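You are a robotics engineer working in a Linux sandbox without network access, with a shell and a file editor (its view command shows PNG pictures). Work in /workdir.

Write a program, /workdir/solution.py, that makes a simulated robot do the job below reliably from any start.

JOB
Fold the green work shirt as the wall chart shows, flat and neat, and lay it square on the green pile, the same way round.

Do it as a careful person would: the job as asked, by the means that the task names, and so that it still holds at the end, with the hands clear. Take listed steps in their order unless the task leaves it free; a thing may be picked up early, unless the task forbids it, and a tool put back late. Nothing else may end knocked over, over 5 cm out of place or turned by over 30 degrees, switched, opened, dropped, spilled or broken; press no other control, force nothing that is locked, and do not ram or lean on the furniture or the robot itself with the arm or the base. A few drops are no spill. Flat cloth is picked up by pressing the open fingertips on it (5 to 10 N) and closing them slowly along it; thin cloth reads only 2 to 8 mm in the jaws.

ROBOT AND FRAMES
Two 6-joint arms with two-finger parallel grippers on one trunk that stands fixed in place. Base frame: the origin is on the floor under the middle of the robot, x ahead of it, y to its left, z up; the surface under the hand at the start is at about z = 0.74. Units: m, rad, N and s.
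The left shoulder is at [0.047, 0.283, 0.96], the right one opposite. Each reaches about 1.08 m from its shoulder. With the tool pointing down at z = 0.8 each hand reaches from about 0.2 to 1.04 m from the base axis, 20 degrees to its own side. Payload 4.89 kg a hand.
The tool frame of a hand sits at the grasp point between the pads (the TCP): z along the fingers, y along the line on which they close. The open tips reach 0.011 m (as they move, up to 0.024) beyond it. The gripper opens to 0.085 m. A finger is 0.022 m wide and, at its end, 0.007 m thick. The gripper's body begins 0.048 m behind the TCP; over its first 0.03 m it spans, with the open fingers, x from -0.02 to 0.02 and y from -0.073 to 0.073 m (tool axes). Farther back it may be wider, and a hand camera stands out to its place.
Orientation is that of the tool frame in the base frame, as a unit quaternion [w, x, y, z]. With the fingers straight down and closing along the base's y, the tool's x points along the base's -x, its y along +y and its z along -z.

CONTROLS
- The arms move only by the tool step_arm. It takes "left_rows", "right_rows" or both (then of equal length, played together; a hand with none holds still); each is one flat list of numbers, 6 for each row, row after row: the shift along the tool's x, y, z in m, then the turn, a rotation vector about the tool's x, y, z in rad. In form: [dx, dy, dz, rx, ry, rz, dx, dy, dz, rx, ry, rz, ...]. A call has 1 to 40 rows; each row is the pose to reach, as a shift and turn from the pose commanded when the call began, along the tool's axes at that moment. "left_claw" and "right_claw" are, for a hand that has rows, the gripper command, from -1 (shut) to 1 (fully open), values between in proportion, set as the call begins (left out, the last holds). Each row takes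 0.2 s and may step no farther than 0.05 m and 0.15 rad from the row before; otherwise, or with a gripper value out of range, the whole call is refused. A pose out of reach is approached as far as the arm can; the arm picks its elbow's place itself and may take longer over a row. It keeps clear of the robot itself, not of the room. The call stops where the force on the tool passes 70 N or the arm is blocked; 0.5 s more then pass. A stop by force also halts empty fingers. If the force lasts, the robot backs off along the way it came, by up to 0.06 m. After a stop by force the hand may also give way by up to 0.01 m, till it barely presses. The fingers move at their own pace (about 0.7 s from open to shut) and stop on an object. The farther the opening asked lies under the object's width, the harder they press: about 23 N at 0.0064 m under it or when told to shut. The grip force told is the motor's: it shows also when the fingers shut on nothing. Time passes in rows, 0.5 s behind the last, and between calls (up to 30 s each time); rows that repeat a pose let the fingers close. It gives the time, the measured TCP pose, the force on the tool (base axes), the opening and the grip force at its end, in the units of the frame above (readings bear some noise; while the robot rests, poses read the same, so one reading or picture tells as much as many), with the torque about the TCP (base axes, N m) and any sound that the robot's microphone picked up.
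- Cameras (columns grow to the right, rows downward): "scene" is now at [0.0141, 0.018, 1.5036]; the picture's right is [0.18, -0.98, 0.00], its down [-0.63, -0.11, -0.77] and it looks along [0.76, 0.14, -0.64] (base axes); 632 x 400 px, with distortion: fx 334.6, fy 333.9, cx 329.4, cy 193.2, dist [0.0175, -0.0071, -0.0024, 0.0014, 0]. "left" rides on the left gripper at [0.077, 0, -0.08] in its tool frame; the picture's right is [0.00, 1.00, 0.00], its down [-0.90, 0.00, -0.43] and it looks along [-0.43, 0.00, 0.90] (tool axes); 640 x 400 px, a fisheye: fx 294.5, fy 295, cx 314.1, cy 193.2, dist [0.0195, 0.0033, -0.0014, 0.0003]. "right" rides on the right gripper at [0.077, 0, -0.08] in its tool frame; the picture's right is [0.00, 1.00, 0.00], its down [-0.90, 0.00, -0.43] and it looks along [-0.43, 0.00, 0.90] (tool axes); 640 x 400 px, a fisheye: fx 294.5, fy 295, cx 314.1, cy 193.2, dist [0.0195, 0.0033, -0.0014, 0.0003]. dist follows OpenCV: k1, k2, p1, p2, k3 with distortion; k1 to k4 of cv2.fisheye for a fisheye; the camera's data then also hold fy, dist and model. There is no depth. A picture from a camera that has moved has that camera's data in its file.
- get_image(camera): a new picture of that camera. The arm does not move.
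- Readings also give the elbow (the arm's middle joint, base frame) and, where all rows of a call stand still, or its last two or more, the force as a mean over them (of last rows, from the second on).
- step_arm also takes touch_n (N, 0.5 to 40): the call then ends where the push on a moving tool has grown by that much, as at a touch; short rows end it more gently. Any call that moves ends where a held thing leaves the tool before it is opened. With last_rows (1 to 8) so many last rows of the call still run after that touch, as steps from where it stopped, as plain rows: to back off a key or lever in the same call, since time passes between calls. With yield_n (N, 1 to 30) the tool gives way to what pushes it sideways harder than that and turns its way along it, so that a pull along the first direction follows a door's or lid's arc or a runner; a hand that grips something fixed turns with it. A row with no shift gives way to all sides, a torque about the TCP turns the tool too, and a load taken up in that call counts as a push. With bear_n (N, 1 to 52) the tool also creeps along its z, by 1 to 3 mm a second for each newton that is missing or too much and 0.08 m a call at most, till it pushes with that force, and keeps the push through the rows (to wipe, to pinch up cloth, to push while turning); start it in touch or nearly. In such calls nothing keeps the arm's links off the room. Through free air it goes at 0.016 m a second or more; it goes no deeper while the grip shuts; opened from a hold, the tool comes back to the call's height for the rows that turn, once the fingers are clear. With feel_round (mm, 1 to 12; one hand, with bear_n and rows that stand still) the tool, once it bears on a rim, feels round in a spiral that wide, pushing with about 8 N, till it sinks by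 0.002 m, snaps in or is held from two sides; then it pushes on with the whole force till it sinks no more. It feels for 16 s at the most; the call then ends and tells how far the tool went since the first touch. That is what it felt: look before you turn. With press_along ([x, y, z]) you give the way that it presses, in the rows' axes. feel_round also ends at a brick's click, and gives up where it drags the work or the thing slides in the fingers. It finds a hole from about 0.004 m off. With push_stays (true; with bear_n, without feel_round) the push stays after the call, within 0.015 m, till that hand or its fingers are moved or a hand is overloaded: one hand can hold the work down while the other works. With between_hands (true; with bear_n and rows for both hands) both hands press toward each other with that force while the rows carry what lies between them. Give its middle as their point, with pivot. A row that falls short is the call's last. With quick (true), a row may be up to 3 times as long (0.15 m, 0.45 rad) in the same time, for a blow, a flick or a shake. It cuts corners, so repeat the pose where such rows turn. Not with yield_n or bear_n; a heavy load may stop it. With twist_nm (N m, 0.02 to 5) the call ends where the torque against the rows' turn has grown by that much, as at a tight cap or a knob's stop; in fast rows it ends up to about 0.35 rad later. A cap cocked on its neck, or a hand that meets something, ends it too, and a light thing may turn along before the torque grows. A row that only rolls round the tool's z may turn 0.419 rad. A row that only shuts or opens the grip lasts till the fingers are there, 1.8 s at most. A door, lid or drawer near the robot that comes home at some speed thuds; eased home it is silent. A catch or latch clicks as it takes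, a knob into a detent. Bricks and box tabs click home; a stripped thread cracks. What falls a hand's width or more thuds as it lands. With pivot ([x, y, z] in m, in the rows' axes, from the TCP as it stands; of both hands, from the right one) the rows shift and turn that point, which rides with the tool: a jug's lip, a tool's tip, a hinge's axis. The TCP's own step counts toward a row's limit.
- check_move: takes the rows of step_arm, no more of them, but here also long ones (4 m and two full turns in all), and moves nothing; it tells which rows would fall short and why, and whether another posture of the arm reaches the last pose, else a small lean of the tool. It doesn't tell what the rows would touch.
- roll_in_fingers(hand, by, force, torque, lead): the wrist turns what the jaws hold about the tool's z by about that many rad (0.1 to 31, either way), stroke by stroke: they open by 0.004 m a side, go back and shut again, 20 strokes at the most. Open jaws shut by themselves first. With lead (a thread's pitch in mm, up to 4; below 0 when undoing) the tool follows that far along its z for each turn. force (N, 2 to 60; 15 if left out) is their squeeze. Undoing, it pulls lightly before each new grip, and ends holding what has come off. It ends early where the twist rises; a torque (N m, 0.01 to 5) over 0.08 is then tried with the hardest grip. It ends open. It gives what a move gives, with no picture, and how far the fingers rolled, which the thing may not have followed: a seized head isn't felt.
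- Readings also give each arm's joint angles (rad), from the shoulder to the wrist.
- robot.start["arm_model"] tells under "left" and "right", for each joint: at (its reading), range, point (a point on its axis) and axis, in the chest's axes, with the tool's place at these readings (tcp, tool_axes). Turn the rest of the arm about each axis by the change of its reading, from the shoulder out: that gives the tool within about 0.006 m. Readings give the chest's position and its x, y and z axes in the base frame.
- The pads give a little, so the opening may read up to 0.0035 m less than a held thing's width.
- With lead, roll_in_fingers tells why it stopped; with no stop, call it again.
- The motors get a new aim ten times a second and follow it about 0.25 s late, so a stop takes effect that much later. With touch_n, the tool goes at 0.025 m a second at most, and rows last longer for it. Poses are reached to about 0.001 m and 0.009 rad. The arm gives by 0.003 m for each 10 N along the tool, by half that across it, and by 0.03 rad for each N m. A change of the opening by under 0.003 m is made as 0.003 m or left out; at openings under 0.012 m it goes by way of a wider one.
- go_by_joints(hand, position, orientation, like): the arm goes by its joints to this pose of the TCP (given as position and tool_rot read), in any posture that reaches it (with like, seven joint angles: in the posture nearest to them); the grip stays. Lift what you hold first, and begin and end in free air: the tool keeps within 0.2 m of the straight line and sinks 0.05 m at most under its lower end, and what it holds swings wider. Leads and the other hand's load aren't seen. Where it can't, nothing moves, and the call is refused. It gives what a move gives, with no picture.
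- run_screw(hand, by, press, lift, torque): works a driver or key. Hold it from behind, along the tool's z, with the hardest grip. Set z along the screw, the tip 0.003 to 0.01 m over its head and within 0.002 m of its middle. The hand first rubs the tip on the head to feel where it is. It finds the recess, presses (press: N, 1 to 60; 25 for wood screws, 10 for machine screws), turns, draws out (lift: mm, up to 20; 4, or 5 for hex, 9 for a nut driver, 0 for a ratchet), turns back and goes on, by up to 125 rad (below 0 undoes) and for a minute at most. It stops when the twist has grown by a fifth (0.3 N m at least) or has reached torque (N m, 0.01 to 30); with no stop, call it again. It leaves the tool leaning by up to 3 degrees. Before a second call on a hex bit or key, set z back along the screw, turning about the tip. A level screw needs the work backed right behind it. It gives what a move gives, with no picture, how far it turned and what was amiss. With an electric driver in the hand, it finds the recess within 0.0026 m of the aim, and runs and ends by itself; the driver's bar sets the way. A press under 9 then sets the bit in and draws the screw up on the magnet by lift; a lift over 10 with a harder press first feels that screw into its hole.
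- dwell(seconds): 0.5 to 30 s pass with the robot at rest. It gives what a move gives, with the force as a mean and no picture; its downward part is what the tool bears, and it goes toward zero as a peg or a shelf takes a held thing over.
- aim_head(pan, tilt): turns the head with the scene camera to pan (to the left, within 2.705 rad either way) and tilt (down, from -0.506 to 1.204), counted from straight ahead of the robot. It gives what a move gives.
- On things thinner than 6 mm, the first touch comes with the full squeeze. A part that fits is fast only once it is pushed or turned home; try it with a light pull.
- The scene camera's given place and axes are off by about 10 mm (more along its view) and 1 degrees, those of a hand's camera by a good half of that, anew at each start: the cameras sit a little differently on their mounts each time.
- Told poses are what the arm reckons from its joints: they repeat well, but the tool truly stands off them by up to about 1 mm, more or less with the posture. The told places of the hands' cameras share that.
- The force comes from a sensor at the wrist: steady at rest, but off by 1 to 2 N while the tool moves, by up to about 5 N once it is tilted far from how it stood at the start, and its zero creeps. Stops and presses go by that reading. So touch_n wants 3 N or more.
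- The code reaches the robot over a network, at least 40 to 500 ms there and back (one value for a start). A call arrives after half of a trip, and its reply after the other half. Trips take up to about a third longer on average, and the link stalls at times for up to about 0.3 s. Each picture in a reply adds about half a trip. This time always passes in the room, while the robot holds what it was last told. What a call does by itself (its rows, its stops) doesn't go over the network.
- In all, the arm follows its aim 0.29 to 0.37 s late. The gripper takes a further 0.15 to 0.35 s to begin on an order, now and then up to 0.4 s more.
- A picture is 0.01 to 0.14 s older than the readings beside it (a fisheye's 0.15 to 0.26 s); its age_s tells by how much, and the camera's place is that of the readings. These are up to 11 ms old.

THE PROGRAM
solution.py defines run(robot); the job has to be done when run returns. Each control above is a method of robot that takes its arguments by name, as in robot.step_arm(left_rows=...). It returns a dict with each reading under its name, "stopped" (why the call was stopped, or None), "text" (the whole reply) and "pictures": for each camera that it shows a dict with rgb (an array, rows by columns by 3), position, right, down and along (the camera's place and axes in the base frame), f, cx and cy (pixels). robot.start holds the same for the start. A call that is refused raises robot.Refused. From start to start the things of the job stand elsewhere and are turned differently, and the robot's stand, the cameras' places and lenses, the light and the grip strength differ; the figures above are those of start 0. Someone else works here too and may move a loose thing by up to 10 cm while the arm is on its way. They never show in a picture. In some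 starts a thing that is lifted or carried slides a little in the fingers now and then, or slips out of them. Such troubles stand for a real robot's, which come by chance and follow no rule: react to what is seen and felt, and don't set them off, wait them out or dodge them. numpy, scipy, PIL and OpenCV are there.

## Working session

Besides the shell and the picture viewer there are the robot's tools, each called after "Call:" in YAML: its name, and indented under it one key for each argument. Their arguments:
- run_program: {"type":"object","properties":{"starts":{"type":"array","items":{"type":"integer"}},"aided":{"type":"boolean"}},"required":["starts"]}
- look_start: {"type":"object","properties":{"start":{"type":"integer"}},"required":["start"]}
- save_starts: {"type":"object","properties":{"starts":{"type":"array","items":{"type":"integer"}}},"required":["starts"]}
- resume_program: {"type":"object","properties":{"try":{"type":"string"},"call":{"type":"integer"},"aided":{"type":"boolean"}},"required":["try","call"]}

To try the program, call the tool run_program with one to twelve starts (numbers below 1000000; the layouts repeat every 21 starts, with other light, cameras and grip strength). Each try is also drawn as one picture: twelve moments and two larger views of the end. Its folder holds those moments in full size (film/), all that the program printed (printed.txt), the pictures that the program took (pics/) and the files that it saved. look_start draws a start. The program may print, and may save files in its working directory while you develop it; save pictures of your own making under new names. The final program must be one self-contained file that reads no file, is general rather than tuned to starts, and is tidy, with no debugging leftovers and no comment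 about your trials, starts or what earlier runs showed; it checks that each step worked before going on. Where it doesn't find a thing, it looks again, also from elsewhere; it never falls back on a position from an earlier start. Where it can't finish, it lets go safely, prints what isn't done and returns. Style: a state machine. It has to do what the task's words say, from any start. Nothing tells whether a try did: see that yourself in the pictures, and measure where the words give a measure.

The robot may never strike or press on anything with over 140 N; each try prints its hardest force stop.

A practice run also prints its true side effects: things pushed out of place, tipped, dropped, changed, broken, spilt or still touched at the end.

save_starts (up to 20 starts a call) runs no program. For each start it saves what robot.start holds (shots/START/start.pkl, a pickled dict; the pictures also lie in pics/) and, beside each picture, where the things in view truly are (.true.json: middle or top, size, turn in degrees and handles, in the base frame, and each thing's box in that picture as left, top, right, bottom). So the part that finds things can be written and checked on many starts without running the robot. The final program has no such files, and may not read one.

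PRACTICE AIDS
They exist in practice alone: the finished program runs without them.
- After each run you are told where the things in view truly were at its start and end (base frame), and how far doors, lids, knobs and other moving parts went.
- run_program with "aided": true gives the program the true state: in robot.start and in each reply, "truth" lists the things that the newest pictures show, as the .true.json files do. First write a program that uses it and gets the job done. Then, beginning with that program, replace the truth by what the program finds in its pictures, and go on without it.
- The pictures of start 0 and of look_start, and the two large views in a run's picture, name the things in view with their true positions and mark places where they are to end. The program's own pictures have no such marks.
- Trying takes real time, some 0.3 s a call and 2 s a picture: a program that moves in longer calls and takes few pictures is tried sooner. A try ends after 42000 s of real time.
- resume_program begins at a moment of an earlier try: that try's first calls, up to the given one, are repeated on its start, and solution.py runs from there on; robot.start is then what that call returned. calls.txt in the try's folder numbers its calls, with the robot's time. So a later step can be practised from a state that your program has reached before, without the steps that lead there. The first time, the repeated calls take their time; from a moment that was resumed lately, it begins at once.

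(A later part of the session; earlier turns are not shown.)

```bash
cd /workdir; sed -n 330,530p src/s4_states.py
```

```text
                     RIGHT: spot(*sleeve, 0.024, near=np.pi).turned(-QUARTER)}
        stops = as_stops({hand: fold_arc(self.room, grip, -across,
                                         2 * ((grip.position[:2] - origin) @ across - FOLDED_WIDTH) - SIDE_LOSS[hand],
                                         0.024, lean, twists[hand]) for hand, grip in grips.items()})
        self.arms.pinch(grips, stops[2::3])
        self.arms.move(stops, LAY_SPEED)
        if SIDE_WAY != 'lean':
            self.arms.strokes = dict.fromkeys(HANDS, np.r_[-0.06 * across, -0.008])
        self.shirt_at = origin + up * COLLAR_AT / 2 + across * FOLDED_WIDTH / 2
        return self.fold_hem_up

    def fold_hem_up(self):
        """Both hem corners are carried over to the shoulders."""
        arms, shape = self.arms, self.inspect()
        origin, up, across = self.measure_from_hem(shape)
        widths = shape.profile(origin, up, across, 0.03, 0.58)[:, 1]
        expect(len(widths) >= 20 and np.percentile(abs(widths - FOLDED_WIDTH), 90) < 0.035,
               'the sides are not folded to width')
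        corners = [spot(shape.tip(lambda points: points @ (sign * across - up))[0], unit(up - sign * across), CORNER_INSET, 0.005)
                   for sign in (-1, 1)]
        hem_end = 2 * (COLLAR_AT - FOLDED_LENGTH)
        plans = []
        for grips in (dict(zip(HANDS, corners)), dict(zip(HANDS, corners[::-1]))):
            paths = {hand: fold_arc(self.room, grip, up, hem_end - 2 * (grip.position[:2] - origin) @ up - HEM_LOSS, 0.035, HEM_LEAN)
                     for hand, grip in grips.items()}
            drag = max(0.0, *(span(hand, path[-1].position) - 1.03 for hand, path in paths.items())) * 1.15
            if drag:
                paths = {hand: [grips[hand].shifted(*(-up * (drag + 0.02)), 0.07 + 0.55 * drag)]
                         + [aim.shifted(*(-up * drag), 0) for aim in path[1:]] for hand, path in paths.items()}
            stops = as_stops(paths)
            plans.append((arms.choose_half_turns([grips, *stops[2::3]])[0] + 5 * drag, grips, stops, drag))
        _, grips, stops, drag = min(plans, key=lambda plan: plan[0])
        arms.pinch(grips, stops[2::3])
        arms.move([{hand: arms.here(hand).shifted(0, 0, 0.05) for hand in HANDS}, *stops], LAY_SPEED)
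        self.shirt_at = origin + up * (COLLAR_AT - FOLDED_LENGTH / 2 - drag) + across * FOLDED_WIDTH / 2
        return self.turn_over

    def landing(self, packet):
        """The place nearest to the pile where both hands can lay the packet, so that one pull finishes."""
        pile, options = self.room.pile, []
        goal = Box(pile.middle, pile.angle, packet.length, packet.width)
        corner = goal.at(goal.length / 2 - 0.02, 0.02 - goal.width / 2)
        for bearing in np.arange(0.65, 1.6, 0.15):
            for length in [0.0, *np.arange(0.03, 0.6, 0.015)]:
                box = pulled(goal, corner, -length * heading(pile.angle - bearing))
                grips = [box.at(along, box.width / 2 - 0.02) for along in (box.length / 2 + 0.01, 0.02 - box.length / 2)]
                if max(span(LEFT, grip) for grip in grips) < 1.055 and box.corners()[:, 0].min() > self.room.front - 0.01:
                    options.append((length + 0.15 * abs(box.angle - goal.angle), box))
                    break
        expect(options, 'the pile is out of reach')
        return min(options, key=lambda option: option[0])[1]

    def turn_over(self):
        """Lifted by its folded edge, the packet is laid on the pile chest up, collar first."""
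        arms, room = self.arms, self.room
        views = self.look({LEFT: self.shirt_at + [0.0, 0.12],
                           RIGHT: (self.shirt_at + [0.0, -0.25] + room.pile.middle) / 2}, QUARTER)
        self.find_pile_again(views)
        shape = Shape(views, room)
        corner = shape.tip(lambda points: points @ vec(-1.0, 1.0))[0]
        point, across = shape.edge(corner, vec(1.0, 0.0), vec(0.0, 1.0), 0.03, 0.25)
        up = -left_of(across)
        sides = [shape.profile(point, up, sign * across, 0.03, 0.2)[:, 1] for sign in (-1, 1)]
        expect(min(len(side) for side in sides) >= 5, 'the packet is not in sight')
        near, far = -np.median(sides[0]), np.median(sides[1])
        expect(abs(far - near - FOLDED_WIDTH) < 0.035, 'the packet is not of the right width')
        ends = {LEFT: point + across * near, RIGHT: point + across * far}
        twists, lean, opening, behind = {LEFT: -np.pi, RIGHT: 0.0}, 0.5, 0.055, 0.03
        if TURN_WAY == 'corner':
            grips = {hand: spot(ends[hand], unit(up + SIDE[hand] * across), 0.025, 0.01, near=-QUARTER) for hand in HANDS}
            twists[RIGHT] = -2 * np.pi
        elif TURN_WAY == 'lean':
            grips = {hand: spot(ends[hand] + SIDE[hand] * 0.026 * across, up, 0.016, 0.01, near=-QUARTER, lean=0.6) for hand in HANDS}
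            twists, lean, opening = dict.fromkeys(HANDS, -1.5 * np.pi), 1.1, 0.045
        else:
            opening = 0.045
            grips = {hand: spot(ends[hand] + SIDE[hand] * 0.022 * across, up, TURN_INSET, 0.01, near=-QUARTER).turned(SIDE[hand] * QUARTER)
                     for hand in HANDS}
            twists[RIGHT] = -2 * np.pi
        line = grips[LEFT].position - grips[RIGHT].position
        between, angle = (grips[LEFT].position + grips[RIGHT].position)[:2] / 2, np.pi + wrap(angle_of(line) - np.pi)
        hold = Hold(room, norm(line) + TURN_SLACK, twists[LEFT], twists[RIGHT])
        box = self.landing(Box(point, 0.0, FOLDED_LENGTH, far - near))
        end, floor = box.at(behind - box.length / 2, 0.0), room.ground(box.middle, 0.1)
        down = hold.lay(end, -box.along, box.length - 0.015, box.angle + QUARTER, floor, lean=lean, drag=0.02, height=0.026)
        over, start = between + up * 0.2, box.at(box.length / 2, 0.0)
        lift = [hold.at(between + up * 0.03, 0.12, angle), hold.at(over, 0.44, angle),
                hold.at((over + start) / 2, 0.45, (angle + box.angle + QUARTER) / 2), down[0]]
        arms.pinch(grips, [lift[1], down[0], down[-1]], opening=opening)
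        arms.move(lift, 0.3, rest=2)
        arms.move(down[1:], 0.2)
        if TURN_WAY != 'lean':
            arms.strokes = dict.fromkeys(HANDS, np.r_[-0.065 * box.along, -0.003])
        self.packet, self.gear_at, self.pulls = box, None, 0
        return self.square_up

    def find_pile_again(self, views):
        """The pile may have been moved; keep the newer sight of it if it is a clear one."""
        old = self.room.pile
        pile = find_pile(views, cells(old.middle - 0.25, old.middle + 0.25))
        if pile:
            if norm(pile.gear.middle - old.gear.middle) < 0.015:
                pile.middle, pile.length = old.middle + pile.gear.middle - old.gear.middle, old.length
                pile = Box(pile.middle, old.angle + pile.gear.angle_near(old.gear.spin) - old.gear.spin,
                           old.length, old.width, pile.gear)
            self.room.pile = pile

    def square_up(self):
        """Find the packet by its print and pull it by its corners till it lies square on the pile."""
        arms, room, box = self.arms, self.room, self.packet
        views = self.look({LEFT: box.middle + [-0.05, 0.3], RIGHT: box.middle})
        expected = box.at(box.length / 2 - (COLLAR_AT - PRINT_AT), 0.0)
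        gear = find_print(views, cells(expected - 0.18, expected + 0.18), room.ground(box.middle) + 0.015,
                          lambda middle: norm(middle - expected) < 0.1)
        expect(gear and gear.spin is not None, 'the chest does not lie flat on top')
        angle = gear.angle_near(box.angle + PRINT_SPIN) - PRINT_SPIN
        if self.gear_at is None:
            held = box.at(-box.length / 2, 0.0) - gear.middle
            self.gear_at = vec(held @ heading(angle), held @ left_of(heading(angle)))
        length = COLLAR_AT - PRINT_AT - self.gear_at[0]
        middle = Box(gear.middle, angle, 0, 0).at(self.gear_at[0] + length / 2, self.gear_at[1])
        box = self.packet = Box(middle, angle, length, box.width)
        if offset(box, room.pile) < 0.012:
            return None
        expect(self.pulls < MOST_PULLS, 'the packet does not come square')
        self.pulls += 1
        signs, shift = next_pull(box, room.pile)
        corner = box.at(signs[0] * (length / 2 - (COLLAR_AT - SHOULDER_AT) * (signs[0] > 0)), signs[1] * box.width / 2)
        inward = -unit(signs[0] * box.along + signs[1] * box.across)
        grip = spot(corner, inward, 0.028, room.ground(corner + 0.028 * inward, 0.0) + 0.01)
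        self.packet = pulled(box, grip.position[:2], shift)
        places = [grip.position[:2] + (shift + 0.004 * unit(shift)) * share for share in np.linspace(0, 1, 5)]
        stops = [{RIGHT: Aim(above(place, room.ground(place, 0.06) + 0.026),
                             grip.yaw + (self.packet.angle - angle) * share / 4)} for share, place in enumerate(places)]
        arms.move([{LEFT: vantage(LEFT, box.middle + [-0.1, 0.5])}])
        arms.pinch({RIGHT: grip}, stops[-1:], opening=0.058)
        arms.move(stops, 0.12)
        return self.square_up

    # -- when something goes wrong

    def recovery(self, state, problem):
        """The state to go on with after a problem: the same one again if the shirt still lies as it did."""
        arms = self.arms
        arms.strokes.clear()
        self.tries[state.__name__] += 1
        lifted = any(arms.holds(hand) and arms.height(hand) > 0.2 for hand in HANDS)
        if isinstance(problem, Trouble) and not lifted and self.tries[state.__name__] % 4:
            if state in (self.fold_second_side, self.fold_hem_up, self.turn_over, self.square_up):
                return state
            if state in (self.take_second_corner, self.take_shoulder) and arms.holds(LEFT):
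                return state
        if state == self.take_heap and not lifted or not any(arms.holds(hand) for hand in HANDS):
            return self.take_heap
        return self.put_down

    def toss(self):
        """The print does not show: take the shirt up by a tip, to lay it down another way."""
        shape = self.shape
        hand = LEFT if shape.middle[1] > -0.1 else RIGHT
        tip, inward = shape.tip(lambda points: np.linalg.norm(points - shape.middle, axis=1)
                                - 3 * np.maximum(np.linalg.norm(points - arm_base(hand)[:2], axis=1) - 0.92, 0)
                                - (points[:, 0] < self.room.front + 0.02), 0.03)
        self.arms.move([{OTHER[hand]: self.out_of_the_way(OTHER[hand])}])
        self.arms.pinch({hand: spot(tip, inward, 0.016, 0.005)})
        return self.put_down

    def out_of_the_way(self, hand):
        return Aim(above((0.5, self.middle_of_strip()[1] + 0.42 * SIDE[hand]), 0.42), -SIDE[hand] * QUARTER)

    def put_down(self):
        """Hung from one hand the shirt falls out of its folds; it is laid out again in the free strip."""
        arms, middle = self.arms, self.middle_of_strip()
        hand = LEFT if arms.holds(LEFT) else RIGHT
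        arms.let_go([OTHER[hand]], [{OTHER[hand]: self.out_of_the_way(OTHER[hand])}])
        yaw = arms.here(hand).yaw
        start, end = middle + [0.14, 0.0], middle - [0.14, 0.0]
        arms.move([{hand: arms.here(hand).shifted(0, 0, max(0.3 - arms.height(hand), 0))},
                   {hand: Aim(above(start, 0.8), yaw)}], 0.4, rest=2)
        arms.move([{hand: Aim(above(end, 0.12), yaw)}], LAY_SPEED)
        self.shirt_at = middle
        return self.take_heap

    def give_up(self):
        """Set down what is held and take the hands away."""
        try:
            if any(self.arms.holds(hand) and self.arms.height(hand) > 0.1 for hand in HANDS):
                self.put_down()
            self.arms.let_go(HANDS)
        except (Trouble, Unlike, self.robot.Refused) as problem:
            print(f'letting go: {problem}')


MOST_FAILURES, MOST_TIME, MOST_PULLS, PRINT_SPIN = 0, 300, 3, 0.0
FIRST_LOSS, SIDE_LOSS, HEM_LOSS, HEM_LEAN = 0.02, {LEFT: 0.03, RIGHT: 0.05}, 0.06, 0.9
SIDE_WAY, TURN_WAY, TURN_INSET, TURN_SLACK = 'twist', 'edge', 0.012, 0.0


def run(robot):
    Job(robot).run()
```

```bash
cd /workdir; cat src/s2_vision.py
```

```text
# ---------------------------------------------------------------- seeing

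CELL = 0.0025
UNSEEN, BARE, GREEN, PALE, THING = range(5)
CLOTH_HEIGHT = 0.005


def cells(low, high, cell=CELL):
    """A grid of places on the table; the first index runs along x."""
    ranges = (np.arange(a, b, cell, dtype='f4') for a, b in zip(low, high))
    return np.stack(np.meshgrid(*ranges, indexing='ij'), -1)


def disc(radius):
    return cv2.getStructuringElement(cv2.MORPH_ELLIPSE, (2 * radius + 1, 2 * radius + 1))


def opened(mask, radius):
    return cv2.morphologyEx(mask.astype('u1'), cv2.MORPH_OPEN, disc(radius)) > 0


def closed(mask, radius):
    return cv2.morphologyEx(mask.astype('u1'), cv2.MORPH_CLOSE, disc(radius)) > 0


def grown(mask, radius):
    return cv2.dilate(mask.astype('u1'), disc(radius)) > 0


def blobs(mask, least):
    """The connected parts of a mask that have at least so many cells, the largest first."""
    _, labels, stats, _ = cv2.connectedComponentsWithStats(mask.astype('u1'))
    sizes = stats[1:, cv2.CC_STAT_AREA]
    return [labels == 1 + i for i in np.argsort(-sizes) if sizes[i] >= least]


def border(mask):
    """The cells along the outer border of a mask's largest part, in order."""
    contours, _ = cv2.findContours(mask.astype('u1'), cv2.RETR_EXTERNAL, cv2.CHAIN_APPROX_NONE)
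    return max(contours, key=cv2.contourArea)[:, 0]


def filled(mask):
    return cv2.fillPoly(np.zeros(mask.shape, 'u1'), [border(mask)], 1) > 0


class Box:
    """A rectangle on the table: its middle, the way its length points, its size, and any print on it."""

    def __init__(self, middle, angle, length, width, gear=None):
        self.middle, self.angle, self.length, self.width = np.asarray(middle, float), angle, length, width
        self.gear = gear
        self.along = heading(angle)
        self.across = left_of(self.along)

    def at(self, along, across):
        return self.middle + along * self.along + across * self.across

    def local(self, points):
        return (points - self.middle) @ np.array([self.along, self.across]).T

    def covers(self, points, margin=0.0):
        local = abs(self.local(points))
        return (local[..., 0] < self.length / 2 + margin) & (local[..., 1] < self.width / 2 + margin)

    def corners(self):
        return np.array([self.at(a * self.length / 2, b * self.width / 2) for a in (-1, 1) for b in (-1, 1)])


class View:
    """A picture whose pixels are sorted into bare wood, green cloth and pale print."""

    def __init__(self, camera, picture, mount, wood=None):
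        self.camera, self.picture = camera, picture
        self.remount(mount)
        red, green, blue = cv2.split(np.log(cv2.GaussianBlur(picture['rgb'], (0, 0), 0.8).astype('f4') + 2))
        self.light, tint = green, np.dstack([red - green, green - blue, green])
        if wood is None:
            samples = self.sample(tint, cells((0.5, -0.4), (0.9, 0.2), 0.01), 0.0).reshape(-1, 3)
            wood = np.median(samples[(samples[:, 0] > 0) & (samples[:, 2] > 4)], axis=0)
        self.wood = wood
        redder, yellower, lighter = cv2.split(tint - wood.astype('f4'))
        by_fingers = np.arange(len(green))[:, None] > picture['cy'] + 20
        self.kinds = np.select([(redder < -0.26) & (yellower > -0.25) & (green > 2.5),
                                (abs(redder - 0.035) < 0.105) & (abs(yellower - 0.03) < 0.25) & (lighter > -0.75),
                                (redder < -0.07) & (yellower > -0.42) & (lighter > -0.35),
                                by_fingers & (lighter < -0.5)],
                               [GREEN, BARE, PALE, UNSEEN], THING).astype('u1')
        self.kinds[(self.kinds == PALE) & grown(opened(self.kinds == BARE, 1), 2)] = THING

    def pose(self, mount):
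        """The camera's place and axes, given by how much it is shifted and turned on its mount."""
        axes = np.array([self.picture[name] for name in ('right', 'down', 'along')])
        return self.picture['position'] + mount[:3] @ axes, turn(mount[3:]) @ axes

    def remount(self, mount):
        self.place, self.axes = self.pose(mount)

    def pixels(self, points):
        lens, k = self.picture, np.asarray(self.picture['dist'], 'f4')
        x, y, z = np.moveaxis((points - self.place.astype('f4')) @ self.axes.T.astype('f4'), -1, 0)
        if lens['model'] == 'fisheye':
            r = np.sqrt(x * x + y * y) + 1e-9
            angle = np.arctan2(r, z)
            t, seen = angle * angle, angle < 1.05
            scale = angle * (1 + t * (k[0] + t * (k[1] + t * (k[2] + t * k[3])))) / r
            u, v = x * scale, y * scale
        else:
            x, y = x / np.maximum(z, 1e-3), y / np.maximum(z, 1e-3)
            t = x * x + y * y
            scale, seen = 1 + t * (k[0] + t * (k[1] + t * k[4])), (z > 0) & (t < 2.2)
            u = x * scale + 2 * k[2] * x * y + k[3] * (t + 2 * x * x)
            v = y * scale + 2 * k[3] * x * y + k[2] * (t + 2 * y * y)
        return (np.where(seen, u * lens['f'] + lens['cx'], -9).astype('f4'),
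                np.where(seen, v * lens['fy'] + lens['cy'], -9).astype('f4'))

    def sample(self, image, grid, height):
        """What an image of this view shows at a grid's places, at a height over the table."""
        u, v = self.pixels(np.dstack([grid, np.full(grid.shape[:2], TABLE + height, 'f4')]))
        return cv2.remap(image, u, v, cv2.INTER_NEAREST if image.dtype == np.uint8 else cv2.INTER_LINEAR)

    def lifted(self, points, height, to):
        """Where the lines of sight to points at one height pass another height."""
        over = self.place[2] - TABLE
        return self.place[:2] + (points - self.place[:2]) * ((over - to) / (over - height))

    def plan(self, grid, height):
        return self.sample(self.kinds, grid, height)


class Eyes:
    """Takes views, with what is known about each camera's mount and colour cast."""

    def __init__(self, robot):
        self.robot = robot
        self.mounts = {camera: np.zeros(6) for camera in robot.start['pictures']}
        self.first = {camera: View(camera, picture, self.mounts[camera])
                      for camera, picture in robot.start['pictures'].items()}

    def view(self, camera):
        picture = self.robot.get_image(camera=camera)['pictures'][camera]
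        return View(camera, picture, self.mounts[camera], self.first[camera].wood)


def grain(view, grid):
    """The wood's grain as a view shows it, and where it shows any."""
    steep = np.linalg.norm(grid - view.place[:2], axis=2) < 1.25 * (view.place[2] - TABLE)
    valid = (~grown(~closed(view.plan(grid, 0.0) == BARE, 1), 4) & steep).astype('f4')
    light = view.sample(view.light, grid, 0.0) * valid

    def mean(sigma):
        return cv2.GaussianBlur(light, (0, 0), sigma) / (cv2.GaussianBlur(valid, (0, 0), sigma) + 1e-6)
    return np.clip(mean(1.0) - mean(5.0), -0.03, 0.03) * valid, valid


def grain_matches(first, second, reach, half=24):
    """Patches of grain that two views share: (cell, shift in cells, weight matrix) for each."""
    (a, a_valid), (b, b_valid) = first, second
    shared = cv2.blur(a_valid * b_valid, (2 * half, 2 * half))
    rim = half + reach
    for i, j in itertools.product(range(rim, a.shape[0] - rim, 28), range(rim, a.shape[1] - rim, 28)):
        if shared[i, j] < 0.85:
            continue
        score = cv2.matchTemplate(b[i - rim:i + rim, j - rim:j + rim], a[i - half:i + half, j - half:j + half],
                                  cv2.TM_CCOEFF_NORMED)
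        p, q = np.unravel_index(score.argmax(), score.shape)
        if score[p, q] < 0.45 or min(p, q) < 1 or max(p, q) > 2 * reach - 1:
            continue
        s = score[p - 1:p + 2, q - 1:q + 2].astype(float)
        mixed = (s[0, 2] + s[2, 0] - s[0, 0] - s[2, 2]) / 4
        bend = np.array([[2 * s[1, 1] - s[0, 1] - s[2, 1], mixed], [mixed, 2 * s[1, 1] - s[1, 0] - s[1, 2]]])
        if np.linalg.eigvalsh(bend)[0] > 0.003:
            offset = np.linalg.solve(bend, [(s[2, 1] - s[0, 1]) / 2, (s[1, 2] - s[1, 0]) / 2])
            yield (i, j), vec(p, q) - reach + offset, np.linalg.cholesky(bend / (1.1 - s[1, 1])).T


def calibrate(views, mounts):
    """Find how the hand cameras really sit, so that all views agree about the wood's grain."""
    grid = cells((0.15, -0.9), (1.25, 0.65))
    spread = np.tile(np.repeat([0.004, 0.007], 3), 2)
    for reach in (9, 4):
        grains = [grain(view, grid) for view in views]
        matches = [(m, n, grid[cell], grid[cell] + shift * CELL, weight)
                   for m, n in itertools.combinations(range(len(views)), 2)
                   for cell, shift, weight in grain_matches(grains[m], grains[n], reach)]
        if len(matches) < 10:
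            return False
        m, n, here, there, weights = (np.array(column) for column in zip(*matches))
        rays = [np.array([views[v].axes @ (above(p, 0.0) - views[v].place) for v, p in zip(which, points)])
                for which, points in ((m, here), (n, there))]

        def misfit(guess):
            trial = dict(zip(HANDS, (guess * spread).reshape(2, 6)))
            places, axes = (np.array(column) for column in zip(*(v.pose(trial[v.camera]) for v in views)))
            hits = []
            for which, ray in zip((m, n), rays):
                way = np.einsum('ni,nij->nj', ray, axes[which])
                hits.append(places[which, :2] + way[:, :2] * (TABLE - places[which, 2:]) / way[:, 2:])
            return np.r_[np.einsum('nij,nj->ni', weights, (hits[0] - hits[1]) / CELL).ravel() * 2, guess * 0.5]
        guess = np.concatenate([mounts[hand] for hand in HANDS]) / spread
        for loss in ('soft_l1', 'cauchy'):
            guess = least_squares(misfit, guess, loss=loss, max_nfev=25).x
        mounts.update(zip(HANDS, (guess * spread).reshape(2, 6)))
        for view in views:
            view.remount(mounts[view.camera])
    return True


def find_room(views, room):
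    """Fill in the table's edges from where bare wood is seen."""
    grid = cells((0.05, -1.3), (1.45, 0.9), 0.005)
    bare = blobs(opened(np.any([view.plan(grid, 0.0) == BARE for view in views], axis=0), 1), 4000)
    if not bare:
        return False
    x, y = grid[:, 0, 0], grid[0, :, 1]
    rows, columns = x[bare[0].sum(1) > 50], y[bare[0].sum(0) > 12]
    room.front, room.back, room.wall = float(rows[0]), float(rows[-1]) - 0.01, float(columns[0]) + 0.02
    return True


def find_clutter(views, room):
    """Fill in where the other things on the table begin, left of the pile."""
    grid = cells((room.front + 0.025, room.right + 0.3), (room.front + 0.66, room.right + 1.1), 0.005)
    plans = np.array([view.plan(grid, 0.003) for view in views])
    bare = opened((plans == BARE).any(0), 1)
    cloth = grown(opened((plans == GREEN).any(0) & ~bare, 2), 6)
    things = blobs(opened(((plans >= PALE).sum(0) >= 2) & ~bare & ~cloth, 1), 10)
    points = np.vstack([grid[thing] for thing in things] + [grid[-1, -1]])
    room.left = float(points[:, 1].min())
    room.tall = max(float(points[points[:, 0] > room.front + 0.42, 1].min()) - 0.02, room.left)


class Print:
    """The gear on a shirt's chest: its middle, its height, and its turn (to within a tooth) if it lies whole."""

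    TEETH, AREA = 12, 0.0085

    def __init__(self, middle, height, spin):
        self.middle, self.height, self.spin = middle, height, spin

    def angle_near(self, angle):
        return angle + wrap(self.spin - angle, 2 * np.pi / self.TEETH)


def prints_in(view, grid, height, allowed):
    """Pale patches amid green in one view: (merit, middle, gear phase or None) for each."""
    plan = view.plan(grid, height)
    found = []
    for patch in blobs(closed(opened(plan == PALE, 1), 3), 40)[:8]:
        shape = filled(patch)
        middle, area = grid[shape].mean(0), shape.sum() * CELL ** 2
        amid = (plan[grown(shape, 5) & ~grown(shape, 2)] == GREEN).mean()
        if area < 1.6 * Print.AREA and amid > 0.3 and allowed(middle):
            spokes = grid[grown(shape, 2) & (plan == PALE)] - middle
            phase = np.exp(1j * Print.TEETH * np.arctan2(spokes[:, 1], spokes[:, 0])).mean()
            whole = amid > 0.9 and area > 0.65 * Print.AREA and abs(phase) > 0.03
            found.append((area * amid ** 2 * (1 + 3 * whole), middle, phase if whole else None))
    return found


def find_print(views, grid, height, allowed=lambda middle: True):
    """The best print on a grid, located by all the views that show it; None if there is none."""
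    seen = [(max(found, key=lambda f: f[0]), view) for view in views
            for found in [prints_in(view, grid, height, allowed)] if found]
    if not seen:
        return None
    (top, anchor, phase), _ = max(seen, key=lambda s: s[0][0])
    seen = [(f, view) for f, view in seen if f[0] > 0.3 * top and norm(f[1] - anchor) < 0.1]
    weights = np.array([f[0] / top for f, _ in seen])[:, None]

    def sightings(at):
        return np.array([view.lifted(f[1], height, at) for f, view in seen])

    def middle(at):
        return (weights * sightings(at)).sum(0) / weights.sum()
    doubt = 0.012 if phase is None else 0.002
    at = min(np.arange(0.004, 0.15, 0.002),
             key=lambda h: (weights * (sightings(h) - middle(h)) ** 2).sum() / doubt ** 2 + ((h - height) / 0.02) ** 2)
    spin = None if phase is None else np.angle(sum(f[2] for f, _ in seen if f[2] is not None)) / Print.TEETH
    return Print(middle(at), float(at), spin)


def footprint(views, grid, height):
    """Where a flat green thing of this height stands: no view sees wood at its foot or at its top."""
    plans = np.array([view.plan(grid, at) for view in views for at in (0.004, height - 0.004)])
    return opened((plans == GREEN).any(0) & ~(plans == BARE).any(0), 2)


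def find_pile(views, grid):
    """The pile's top shirt as a box whose length points to the collar, with its print; None if unseen."""
    gear = find_print(views, grid, 0.04)
    if gear is None or gear.spin is None:
        return None
    grid = cells(gear.middle - 0.3, gear.middle + 0.3)
    stands = footprint(views, grid, gear.height) | (np.linalg.norm(grid - gear.middle, axis=2) < 0.09)

    def fit(angle):
        inside = Box(gear.middle, angle, 0.28, FOLDED_WIDTH - 0.015).covers(grid)
        beside = Box(gear.middle, angle, 0.28, FOLDED_WIDTH + 0.06).covers(grid) & ~inside
        return stands[inside].sum() - stands[beside].sum()
    angles = np.arange(-0.7, 0.7, 0.02)
    angle = float(angles[cv2.GaussianBlur(np.array([fit(a) for a in angles], float), (0, 0), 2).argmax()])
    box = Box(gear.middle, angle, 0.5, 0.2)
    near, far = np.percentile(box.local(grid[stands & box.covers(grid)])[:, 0], [0.5, 99.8])
    pile = Box(box.at((near + far) / 2, 0.0), angle, far - near, FOLDED_WIDTH, gear)
    return pile if abs(pile.length - FOLDED_LENGTH) < 0.05 else None


class Shape:
    """The shirt's outline on the table, merged from several views, without what the pile covers or hides."""

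    def __init__(self, views, room):
        pile, grid = room.pile, cells((room.front - 0.02, room.wall), (room.back, room.left + 0.25))
        plans = np.array([view.plan(grid, CLOTH_HEIGHT) for view in views])
        bare, on_pile = (plans == BARE).any(0), pile.covers(grid, 0.025)
        for plan, view in zip(plans, views):
            plan[on_pile | pile.covers(view.lifted(grid, CLOTH_HEIGHT, pile.gear.height), 0.015)] = UNSEEN
        green = opened((plans == GREEN).any(0) & ~bare, 1)
        pale = (plans == PALE).any(0) & ~bare & grown(green, 12) & (grid[..., 1] < room.left - 0.01)
        parts = blobs(opened(closed(green | pale, 2) & ~bare, 1), 1500)
        if not parts:
            raise Unlike('the shirt is not in sight')
        mask = filled(max(parts, key=lambda part: (part & green).sum()))
        columns, rows = border(mask).T
        self.views, self.grid, self.mask, self.points = views, grid, mask, grid[mask].astype(float)
        self.outline, self.free = grid[rows, columns].astype(float), grown(bare, 4)[rows, columns]
        self.middle, self.area = self.points.mean(0), len(self.points) * CELL ** 2

    def covers(self, point):
        i, j = np.round((point - self.grid[0, 0]) / CELL).astype(int)
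        return 0 <= i < self.mask.shape[0] and 0 <= j < self.mask.shape[1] and bool(self.mask[i, j])

    def find_print(self, height):
        grid = cells(self.points.min(0) - 0.08, self.points.max(0) + 0.08)
        return find_print(self.views, grid, height,
                          lambda middle: np.linalg.norm(self.points - middle, axis=1).min() < 0.02)

    def tip(self, score, reach=0.05):
        """The free outline point where a score is highest, and the way into the cloth from there."""
        values = np.where(self.free, score(self.outline), -np.inf)
        if not np.isfinite(values.max()):
            raise Unlike('no free edge of the shirt is in sight')
        best = self.outline[values.argmax()]
        point = self.outline[(values > values.max() - 0.003) & (np.linalg.norm(self.outline - best, axis=1) < 0.03)].mean(0)
        return point, unit(self.points[np.linalg.norm(self.points - point, axis=1) < reach].mean(0) - point)

    def profile(self, origin, along, outward, low, high):
        """How far the cloth reaches outward from a line, centimetre by centimetre along it."""
        t, r = (self.outline - origin) @ along, (self.outline - origin) @ outward
        rows = []
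        for at in np.arange(low, high, 0.01):
            near = np.flatnonzero(abs(t - at) < 0.005)
            if len(near) and self.free[near[r[near].argmax()]]:
                rows.append((at, r[near].max() + CELL / 2))
        return np.array(rows).reshape(-1, 2)

    def edge(self, origin, along, outward, low, high):
        """The straight line that fits such a profile: (its point abreast of the origin, its direction)."""
        t, r = self.profile(origin, along, outward, low, high).T
        if len(t) < 6:
            raise Unlike('an edge of the shirt is not in sight')
        i, j = np.triu_indices(len(t), len(t) // 3)
        slope = np.median((r[j] - r[i]) / (t[j] - t[i]))
        return origin + outward * np.median(r - slope * t), unit(along + slope * outward)
```

```bash
cd /workdir; cat sim/go.py; cat sim/four.sh sim/ends.py; ls sim dev
```

```text
"""go.py starts [key=value ...]: run the sources in my simulator. begin=/until= state names, every= film period, view="""
import sys,time,subprocess,traceback,io,contextlib,copy
from world import *
STATES='survey take_heap take_tail toss lay_half_folded take_second_corner hang_by_hem swap_hands take_shoulder lay_face_down fold_second_side fold_hem_up turn_over square_up check put_down'.split()
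TAB=(-.222,.016)
class Until(BaseException): pass
def freeze(o,G):
    if type(o).__name__ in G and isinstance(G[type(o).__name__],type) and type(o).__module__=='builtins' or type(o).__name__ in('Box','Print','Room','Arms','Eyes','View','Job','Hold','Aim'):
        return ('__obj__',type(o).__name__,{k:freeze(v,G) for k,v in o.__dict__.items() if k not in('robot','room','shape') and not callable(v)})
    if type(o) is dict: return {k:freeze(v,G) for k,v in o.items()}
    return o
def thaw(o,G):
    if isinstance(o,tuple) and len(o)==3 and isinstance(o[0],str) and o[0]=='__obj__':
        x=G[o[1]].__new__(G[o[1]]); x.__dict__.update({k:thaw(v,G) for k,v in o[2].items()}); return x
    if type(o) is dict: return {k:thaw(v,G) for k,v in o.items()}
    return o
def folds(s):
    c=s.c; x=c.x[:,:2]; uv=c.uv; out=[]
    a,b=c.at(0,.36),c.at(0,.62); up=unit(x[b]-x[a]); ac=left_of(up)
    for y in(.03,.2,.36,.5,.6):
        k=np.where(abs(uv[:,1]-y)<.012)[0]; r=x[k]@ac; out.append('%.0f..%.0f(%.0f)'%(uv[k[r.argmin()],0]*1000,uv[k[r.argmax()],0]*1000,np.ptp(r)*1000))
    t=x@up; return ' '.join(out)+' len %.0f top %.0f'%(np.ptp(t)*1000,(c.x[:,2].max()-.74)*1000)
def trial(n,cheat=True,slips=(),seed=None,par={},over={},verbose=True,film=True,mut=.5,begin=None,until=None,every=0,view='top',zoom=1.6,tag='',skip=0,lax=True):
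    G={}; exec(compile(''.join(open('/workdir/src/'+f).read() for f in('s1_geom.py','s2_vision.py','s3_motion.py','s4_states.py')),'/workdir/built.py','exec'),G); G.update(over)
    if lax:
        def expect(c,m):
            if not c:
                print('       UNLIKE',m)
                if not any(k in m for k in('width','one side in')): raise G['Unlike'](m)
        G['expect']=expect
    out='/tmp/sim%d%s'%(n,tag); os.makedirs(out,exist_ok=True); s=Sim(n,out=out,seed=seed,par=par,mut=mut); J=G['Job']; job=J(s); log=[]
    if begin:
        sd,jd,rd=pickle.load(open(f'{out}/{begin}.pkl','rb')); s.__dict__.update(sd); s.film=[]; s.warn=[]; job.__dict__.update(thaw(jd,G).__dict__); job.room=job.arms.room=thaw(rd,G); job.arms.robot=job.eyes.robot=s
        s.par.update(par); s.mut=mut; s.boxes()
    s.slips=list(slips); t00=s.t
    def centre(): x=s.c.x[:,:3]; return (x.max(0)+x.min(0))/2
    if every:
        tick=s.tick; nxt=[s.t+skip]
        def tk():
            tick()
            if s.t>=nxt[0] and s.quiet<5:
                nxt[0]=s.t+every
                for v in view.split(','): s.snap(log[-1],v,at=centre(),zoom=zoom)
        s.tick=tk
    def wrapstate(name):
        f=getattr(J,name)
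        def g(self,*a):
            if name not in log and name!=begin and name!='survey':
                pickle.dump(({k:v for k,v in s.__dict__.items() if not callable(v) and k not in('film','ray','wood','start')},freeze(job,G),freeze(job.room,G)),open(f'{out}/{name}.pkl','wb'))
            if verbose: print('%6.1f %s'%(s.t,name),folds(s) if name in('fold_second_side','fold_hem_up','turn_over') else s.score() if name=='square_up' else '')
            if name==until and log: raise Until
            log.append(name)
            try: return f(self,*a)
            finally:
                if film and not every and name not in('survey','take_heap'): s.snap(name)
        g.__name__=name; setattr(J,name,g)
    for name in STATES:
        if hasattr(J,name): wrapstate(name)
    if begin: J.survey=getattr(J,begin)
    st=G['Arms'].stretch; fresh=[1] if begin and begin not in('take_heap','lay_half_folded') else []
    def stretch(self,most):
        if cheat and log[-1]=='lay_half_folded' and not fresh:
            fresh.append(1); s.cheating=False; c=s.c; a,b=vec(*TAB),vec(0,.50); c.w[:]=1; c.v[:]=0
            pl,pr=[s.pose[h][0]+s.pose[h][1][:,2]*.018 for h in HANDS]; e=unit(b-a); t=(c.uv-a)@e/norm(b-a); r=(c.uv-a)@left_of(e)
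            E=pr-pl; N=unit(np.cross([0,0,1],E)); c.x[:,:3]=pl+t[:,None]*E+np.outer(r*.6,N)+np.outer(-.8*abs(r)-.10*np.sin(np.pi*np.clip(t,0,1)),[0,0,1]); c.p[:]=c.x
            for h,uv in((LEFT,a),(RIGHT,b)):
                k=np.where(np.linalg.norm(c.uv-uv,axis=1)<.018)[0]; p,R=s.pose[h]; c.w[k]=0; q=(c.x[k,:3]-p)@R
                s.grip[h]=dict(k=k,fixed=q); s.minw[h]=s.wid[h]=.004
            t0=s.t
            for d,T in((400,.3),(60,.6),(15,1.),(3,.5)): c.damp=d; s.quiet=-200; s.idle(T)
            s.quiet=0; s.t=t0
        if cheat and log[-1]=='hang_by_hem' and all(s.grip.values()):
            c=s.c; us={h:c.uv[s.grip[h]['k']].mean(0) for h in HANDS}
            if all(abs(u[0])>.19 and u[1]<.05 for u in us.values()):
                a,b=[vec(np.sign(us[h][0])*.232,.006) for h in HANDS]; c.w[:]=1; c.v[:]=0
                pl,pr=[s.pose[h][0]+s.pose[h][1][:,2]*.015 for h in HANDS]; t=(c.uv[:,0]-a[0])/(b[0]-a[0]); E=pr-pl; N=unit(np.cross([0,0,1],E)); sg=s.rg.choice([-1,1])
                c.x[:,:3]=pl+t[:,None]*E+np.outer(-(c.uv[:,1]-.006),[0,0,1])+np.outer(sg*.08*np.sin(np.pi*np.clip(t,-.2,1.2)),N); c.p[:]=c.x
                for h,uv in((LEFT,a),(RIGHT,b)):
                    k=np.array([c.at(*uv)]); p,R=s.pose[h]; c.w[k]=0; s.grip[h]=dict(k=k,fixed=vec(0,0,.015)[None])
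                t0=s.t
                for d,T in((400,.3),(60,.6),(15,1.),(3,.5)): c.damp=d; s.quiet=-200; s.idle(T)
                s.quiet=0; s.t=t0
        r=st(self,most)
        if verbose: print('       stretch %.3f'%r,{h:s.c.uv[s.grip[h]['k']].mean(0).round(3) for h in HANDS if s.grip[h]})
        if film and not every and log[-1]!='lay_half_folded': s.snap('stretch','front')
        return r
    G['Arms'].stretch=stretch
    if cheat and not fresh:
        close=s.close; done=set(); s.cheating=True
        def cl(h):
            if log[-1]=='take_heap' and h not in done and not fresh:
                done.add(h); c=s.c; p,R=s.pose[h]; k=np.argsort(np.linalg.norm(c.x[:,:3]-p,axis=1))[:3] if h==RIGHT else np.array([c.at(*TAB)])
                s.grip[h]=dict(k=k,fixed=(c.x[k,:3]-p)@R*.3+[0,0,.012]); c.w[k]=0; s.minw[h]=.004
            else: close(h)
        s.close=cl
    t=time.time()
    try: job.run()
    except Until: pass
    except Exception: traceback.print_exc()
    r=job.room
    if verbose and not begin: print('room',np.round([r.front-s.xf,r.back-s.xf-.8,r.wall-s.yw,r.left-s.yp,r.tall-s.yp],3),'pile',r.pile and (r.pile.middle-s.pile[0]).round(3),r.pile and round(r.pile.angle-s.pile[1],3))
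    s.idle(1); print(n,log[-1],s.score() if not until else folds(s),'wall %.0f'%(time.time()-t),s.warn,flush=True); s.snap('end',at=centre(),zoom=2 if not until else zoom); s.snap('end','iso',at=centre(),zoom=2 if not until else zoom)
    pickle.dump(s.film,open(out+'/film.pkl','wb'))
    sheet(s.film[-20:],'/workdir/pics/s%d.png'%n,4 if len(s.film)<=16 else 5); return s,job,G
if __name__=='__main__':
    subprocess.run('/workdir/build.sh')
    def val(x):
        try: return eval(x,{})
        except Exception: return x
    kw={a.split('=')[0]:val(a.split('=',1)[1]) for a in sys.argv[2:]}
    for n in eval('['+sys.argv[1]+']'): trial(n,**kw)
#!/bin/bash
# four.sh "a,b" "c,d" args...
a=$1; b=$2; shift; shift
(python go.py $a "$@" > /tmp/o1 2>&1 & python go.py $b "$@" > /tmp/o2 2>&1; wait); cat /tmp/o1 /tmp/o2 | grep -v '^ *[0-9.]* [a-z_]* $\|^room\|0.52[0-9] {\|^Not done' | cut -c1-220
import sys,pickle; from world import sheet
idx=eval('['+sys.argv[2]+']'); ims=[]
for n in sys.argv[1].split(','):
    f=pickle.load(open(f'/tmp/sim{n}/film.pkl','rb'))
    import cv2
    for i in idx:
        im=f[min(i,len(f)-1)].copy(); cv2.putText(im,n,(4,350),0,.6,(255,255,255),2); ims.append(im)
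sheet(ims,'/workdir/pics/a.png',int(sys.argv[3]) if len(sys.argv)>3 else 4)
dev:
base0.py
c1.py
c2.py
e1.py
e2.py
e3.py
fake0.py
g1.py
kin0.py
mont.py
o1.py
short.py
short2.py
t.py
util.py
v1.py
v2.py
v3.py
vis0.py

sim:
cloth.py
ends.py
four.sh
go.py
jit.py
kern.py
world.py
x0.py
x1.py
x2.py
x3.py
x4.py
```

```bash
cd /workdir/sim; time ./four.sh "0,1,2,3,4,5,6,7,8,9,10" "11,12,13,14,15,16,17,18,19,20" verbose=0 2>&1 | tail -80
```

```text
       UNLIKE the sides are not folded to width
       UNLIKE the packet does not come square
square_up: the packet does not come square
0 square_up BAD up=1 size 323x366 fill 0.83 edges(n,f,r,l) [ 58. -68.  13.  47.] yaw -8.9 collar -33 bump 47 t=169 rub 0.0 wall 17 []
       UNLIKE the pile is out of reach
turn_over: the pile is out of reach
1 turn_over BAD up=0 size 305x337 fill 0.89 edges(n,f,r,l) [  98. -152. -270.  322.] yaw -86.2 collar 142 bump 81 t=109 rub 0.0 wall 12 []
       UNLIKE the pile is out of reach
turn_over: the pile is out of reach
2 turn_over BAD up=0 size 308x325 fill 0.87 edges(n,f,r,l) [ -34.   13. -373.  432.] yaw -106.4 collar 244 bump 69 t=112 rub 0.0 wall 14 []
       UNLIKE the packet does not come square
square_up: the packet does not come square
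3 square_up BAD up=1 size 288x328 fill 0.92 edges(n,f,r,l) [  6. -31.  17.   9.] yaw -10.2 collar -49 bump 51 t=169 rub 0.0 wall 23 []
square_up: the right hand is empty
4 square_up BAD up=1 size 342x404 fill 0.81 edges(n,f,r,l) [ 33. -40.  36.  97.] yaw 19.3 collar 100 bump 37 t=161 rub 0.0 wall 22 []
       UNLIKE the packet does not come square
square_up: the packet does not come square
5 square_up BAD up=1 size 293x321 fill 0.90 edges(n,f,r,l) [ 19. -54.  27. -11.] yaw -6.3 collar -54 bump 38 t=167 rub 0.0 wall 27 []
square_up: the right hand is empty
6 square_up BAD up=1 size 285x346 fill 0.86 edges(n,f,r,l) [ 89. -98. -63.  68.] yaw -0.3 collar 49 bump 53 t=134 rub 0.0 wall 17 []
       UNLIKE the sides are not folded to width
fold_hem_up: the cloth is out of reach
7 fold_hem_up BAD up=0 size 281x664 fill 0.90 edges(n,f,r,l) [ -14.  -64. -299.  683.] yaw -91.7 collar 170 bump 47 t=94 rub 0.0 wall 10 []
       UNLIKE the shirt does not lie face down with one side in
square_up: the right hand is empty
8 square_up BAD up=1 size 327x345 fill 0.81 edges(n,f,r,l) [ 16. -44.  10.  55.] yaw 2.8 collar 9 bump 44 t=134 rub 0.0 wall 15 []
       UNLIKE the pile is out of reach
turn_over: the pile is out of reach
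9 turn_over BAD up=0 size 280x334 fill 0.94 edges(n,f,r,l) [  87. -167. -378.  427.] yaw -93.1 collar 251 bump 63 t=136 rub 0.0 wall 15 ['ARMS COLLIDE @35.0', 'left REACH @91.0']
       UNLIKE the sides are not folded to width
square_up: the right hand is empty
10 square_up BAD up=1 size 332x357 fill 0.80 edges(n,f,r,l) [  9. -32.  16.  53.] yaw 3.2 collar 20 bump 19 t=135 rub 0.0 wall 20 ['left presses hard @121.2']
       UNLIKE the sides are not folded to width
       UNLIKE the packet does not come square
square_up: the packet does not come square
11 square_up BAD up=1 size 355x355 fill 0.85 edges(n,f,r,l) [ 59. -48.  23.  73.] yaw -10.2 collar -33 bump 37 t=167 rub 0.0 wall 16 []
       UNLIKE the packet does not come square
square_up: the packet does not come square
12 square_up BAD up=1 size 358x370 fill 0.85 edges(n,f,r,l) [ 60. -54.   8.  76.] yaw -9.9 collar -56 bump 55 t=168 rub 0.0 wall 19 []
take_heap: the cloth is out of reach
13 take_heap BAD up=1 size 218x329 fill 0.84 edges(n,f,r,l) [-223.  134. -467.  507.] yaw 85.3 collar 609 bump 64 t=14 rub 0.0 wall 2 []
       UNLIKE the shirt does not lie face down with one side in
fold_second_side: the right hand is empty
14 fold_second_side BAD up=1 size 372x597 fill 0.94 edges(n,f,r,l) [ -47.   80. -276.  587.] yaw -92.0 collar 145 bump 64 t=87 rub 0.0 wall 10 ['overstretch 3 @81.7', 'overstretch 4 @81.8', 'overstretch 5 @82.1']
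       UNLIKE the sides are not folded to width
The shirt lies folded on the pile.
15 square_up BAD up=1 size 325x343 fill 0.85 edges(n,f,r,l) [ 20. -35.   6.  34.] yaw -8.3 collar -38 bump 55 t=140 rub 0.0 wall 16 []
       UNLIKE the sides are not folded to width
       UNLIKE the chest does not lie flat on top
square_up: the chest does not lie flat on top
16 square_up BAD up=1 size 303x346 fill 0.85 edges(n,f,r,l) [ 33. -41.  21.  -8.] yaw -14.8 collar -60 bump 39 t=167 rub 0.0 wall 20 []
The shirt lies folded on the pile.
17 square_up BAD up=1 size 292x296 fill 0.94 edges(n,f,r,l) [ 24. -71. -12.  60.] yaw 19.9 collar 105 bump 40 t=137 rub 0.0 wall 23 ['left presses hard @119.6']
square_up: the right hand is empty
18 square_up BAD up=1 size 304x336 fill 0.86 edges(n,f,r,l) [  8. -55.  12.  36.] yaw 5.6 collar 35 bump 49 t=136 rub 0.0 wall 16 []
       UNLIKE the packet does not come square
square_up: the packet does not come square
19 square_up BAD up=1 size 284x337 fill 0.91 edges(n,f,r,l) [ 35. -59.   2.  -0.] yaw -14.2 collar -43 bump 54 t=166 rub 0.0 wall 20 []
       UNLIKE the sides are not folded to width
square_up: the right hand is empty
20 square_up BAD up=1 size 298x309 fill 0.86 edges(n,f,r,l) [ 29. -67.   8.  17.] yaw 3.8 collar 13 bump 34 t=134 rub 0.0 wall 15 []
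real	3m20.625s
user	5m58.157s
sys	0m3.811s
```

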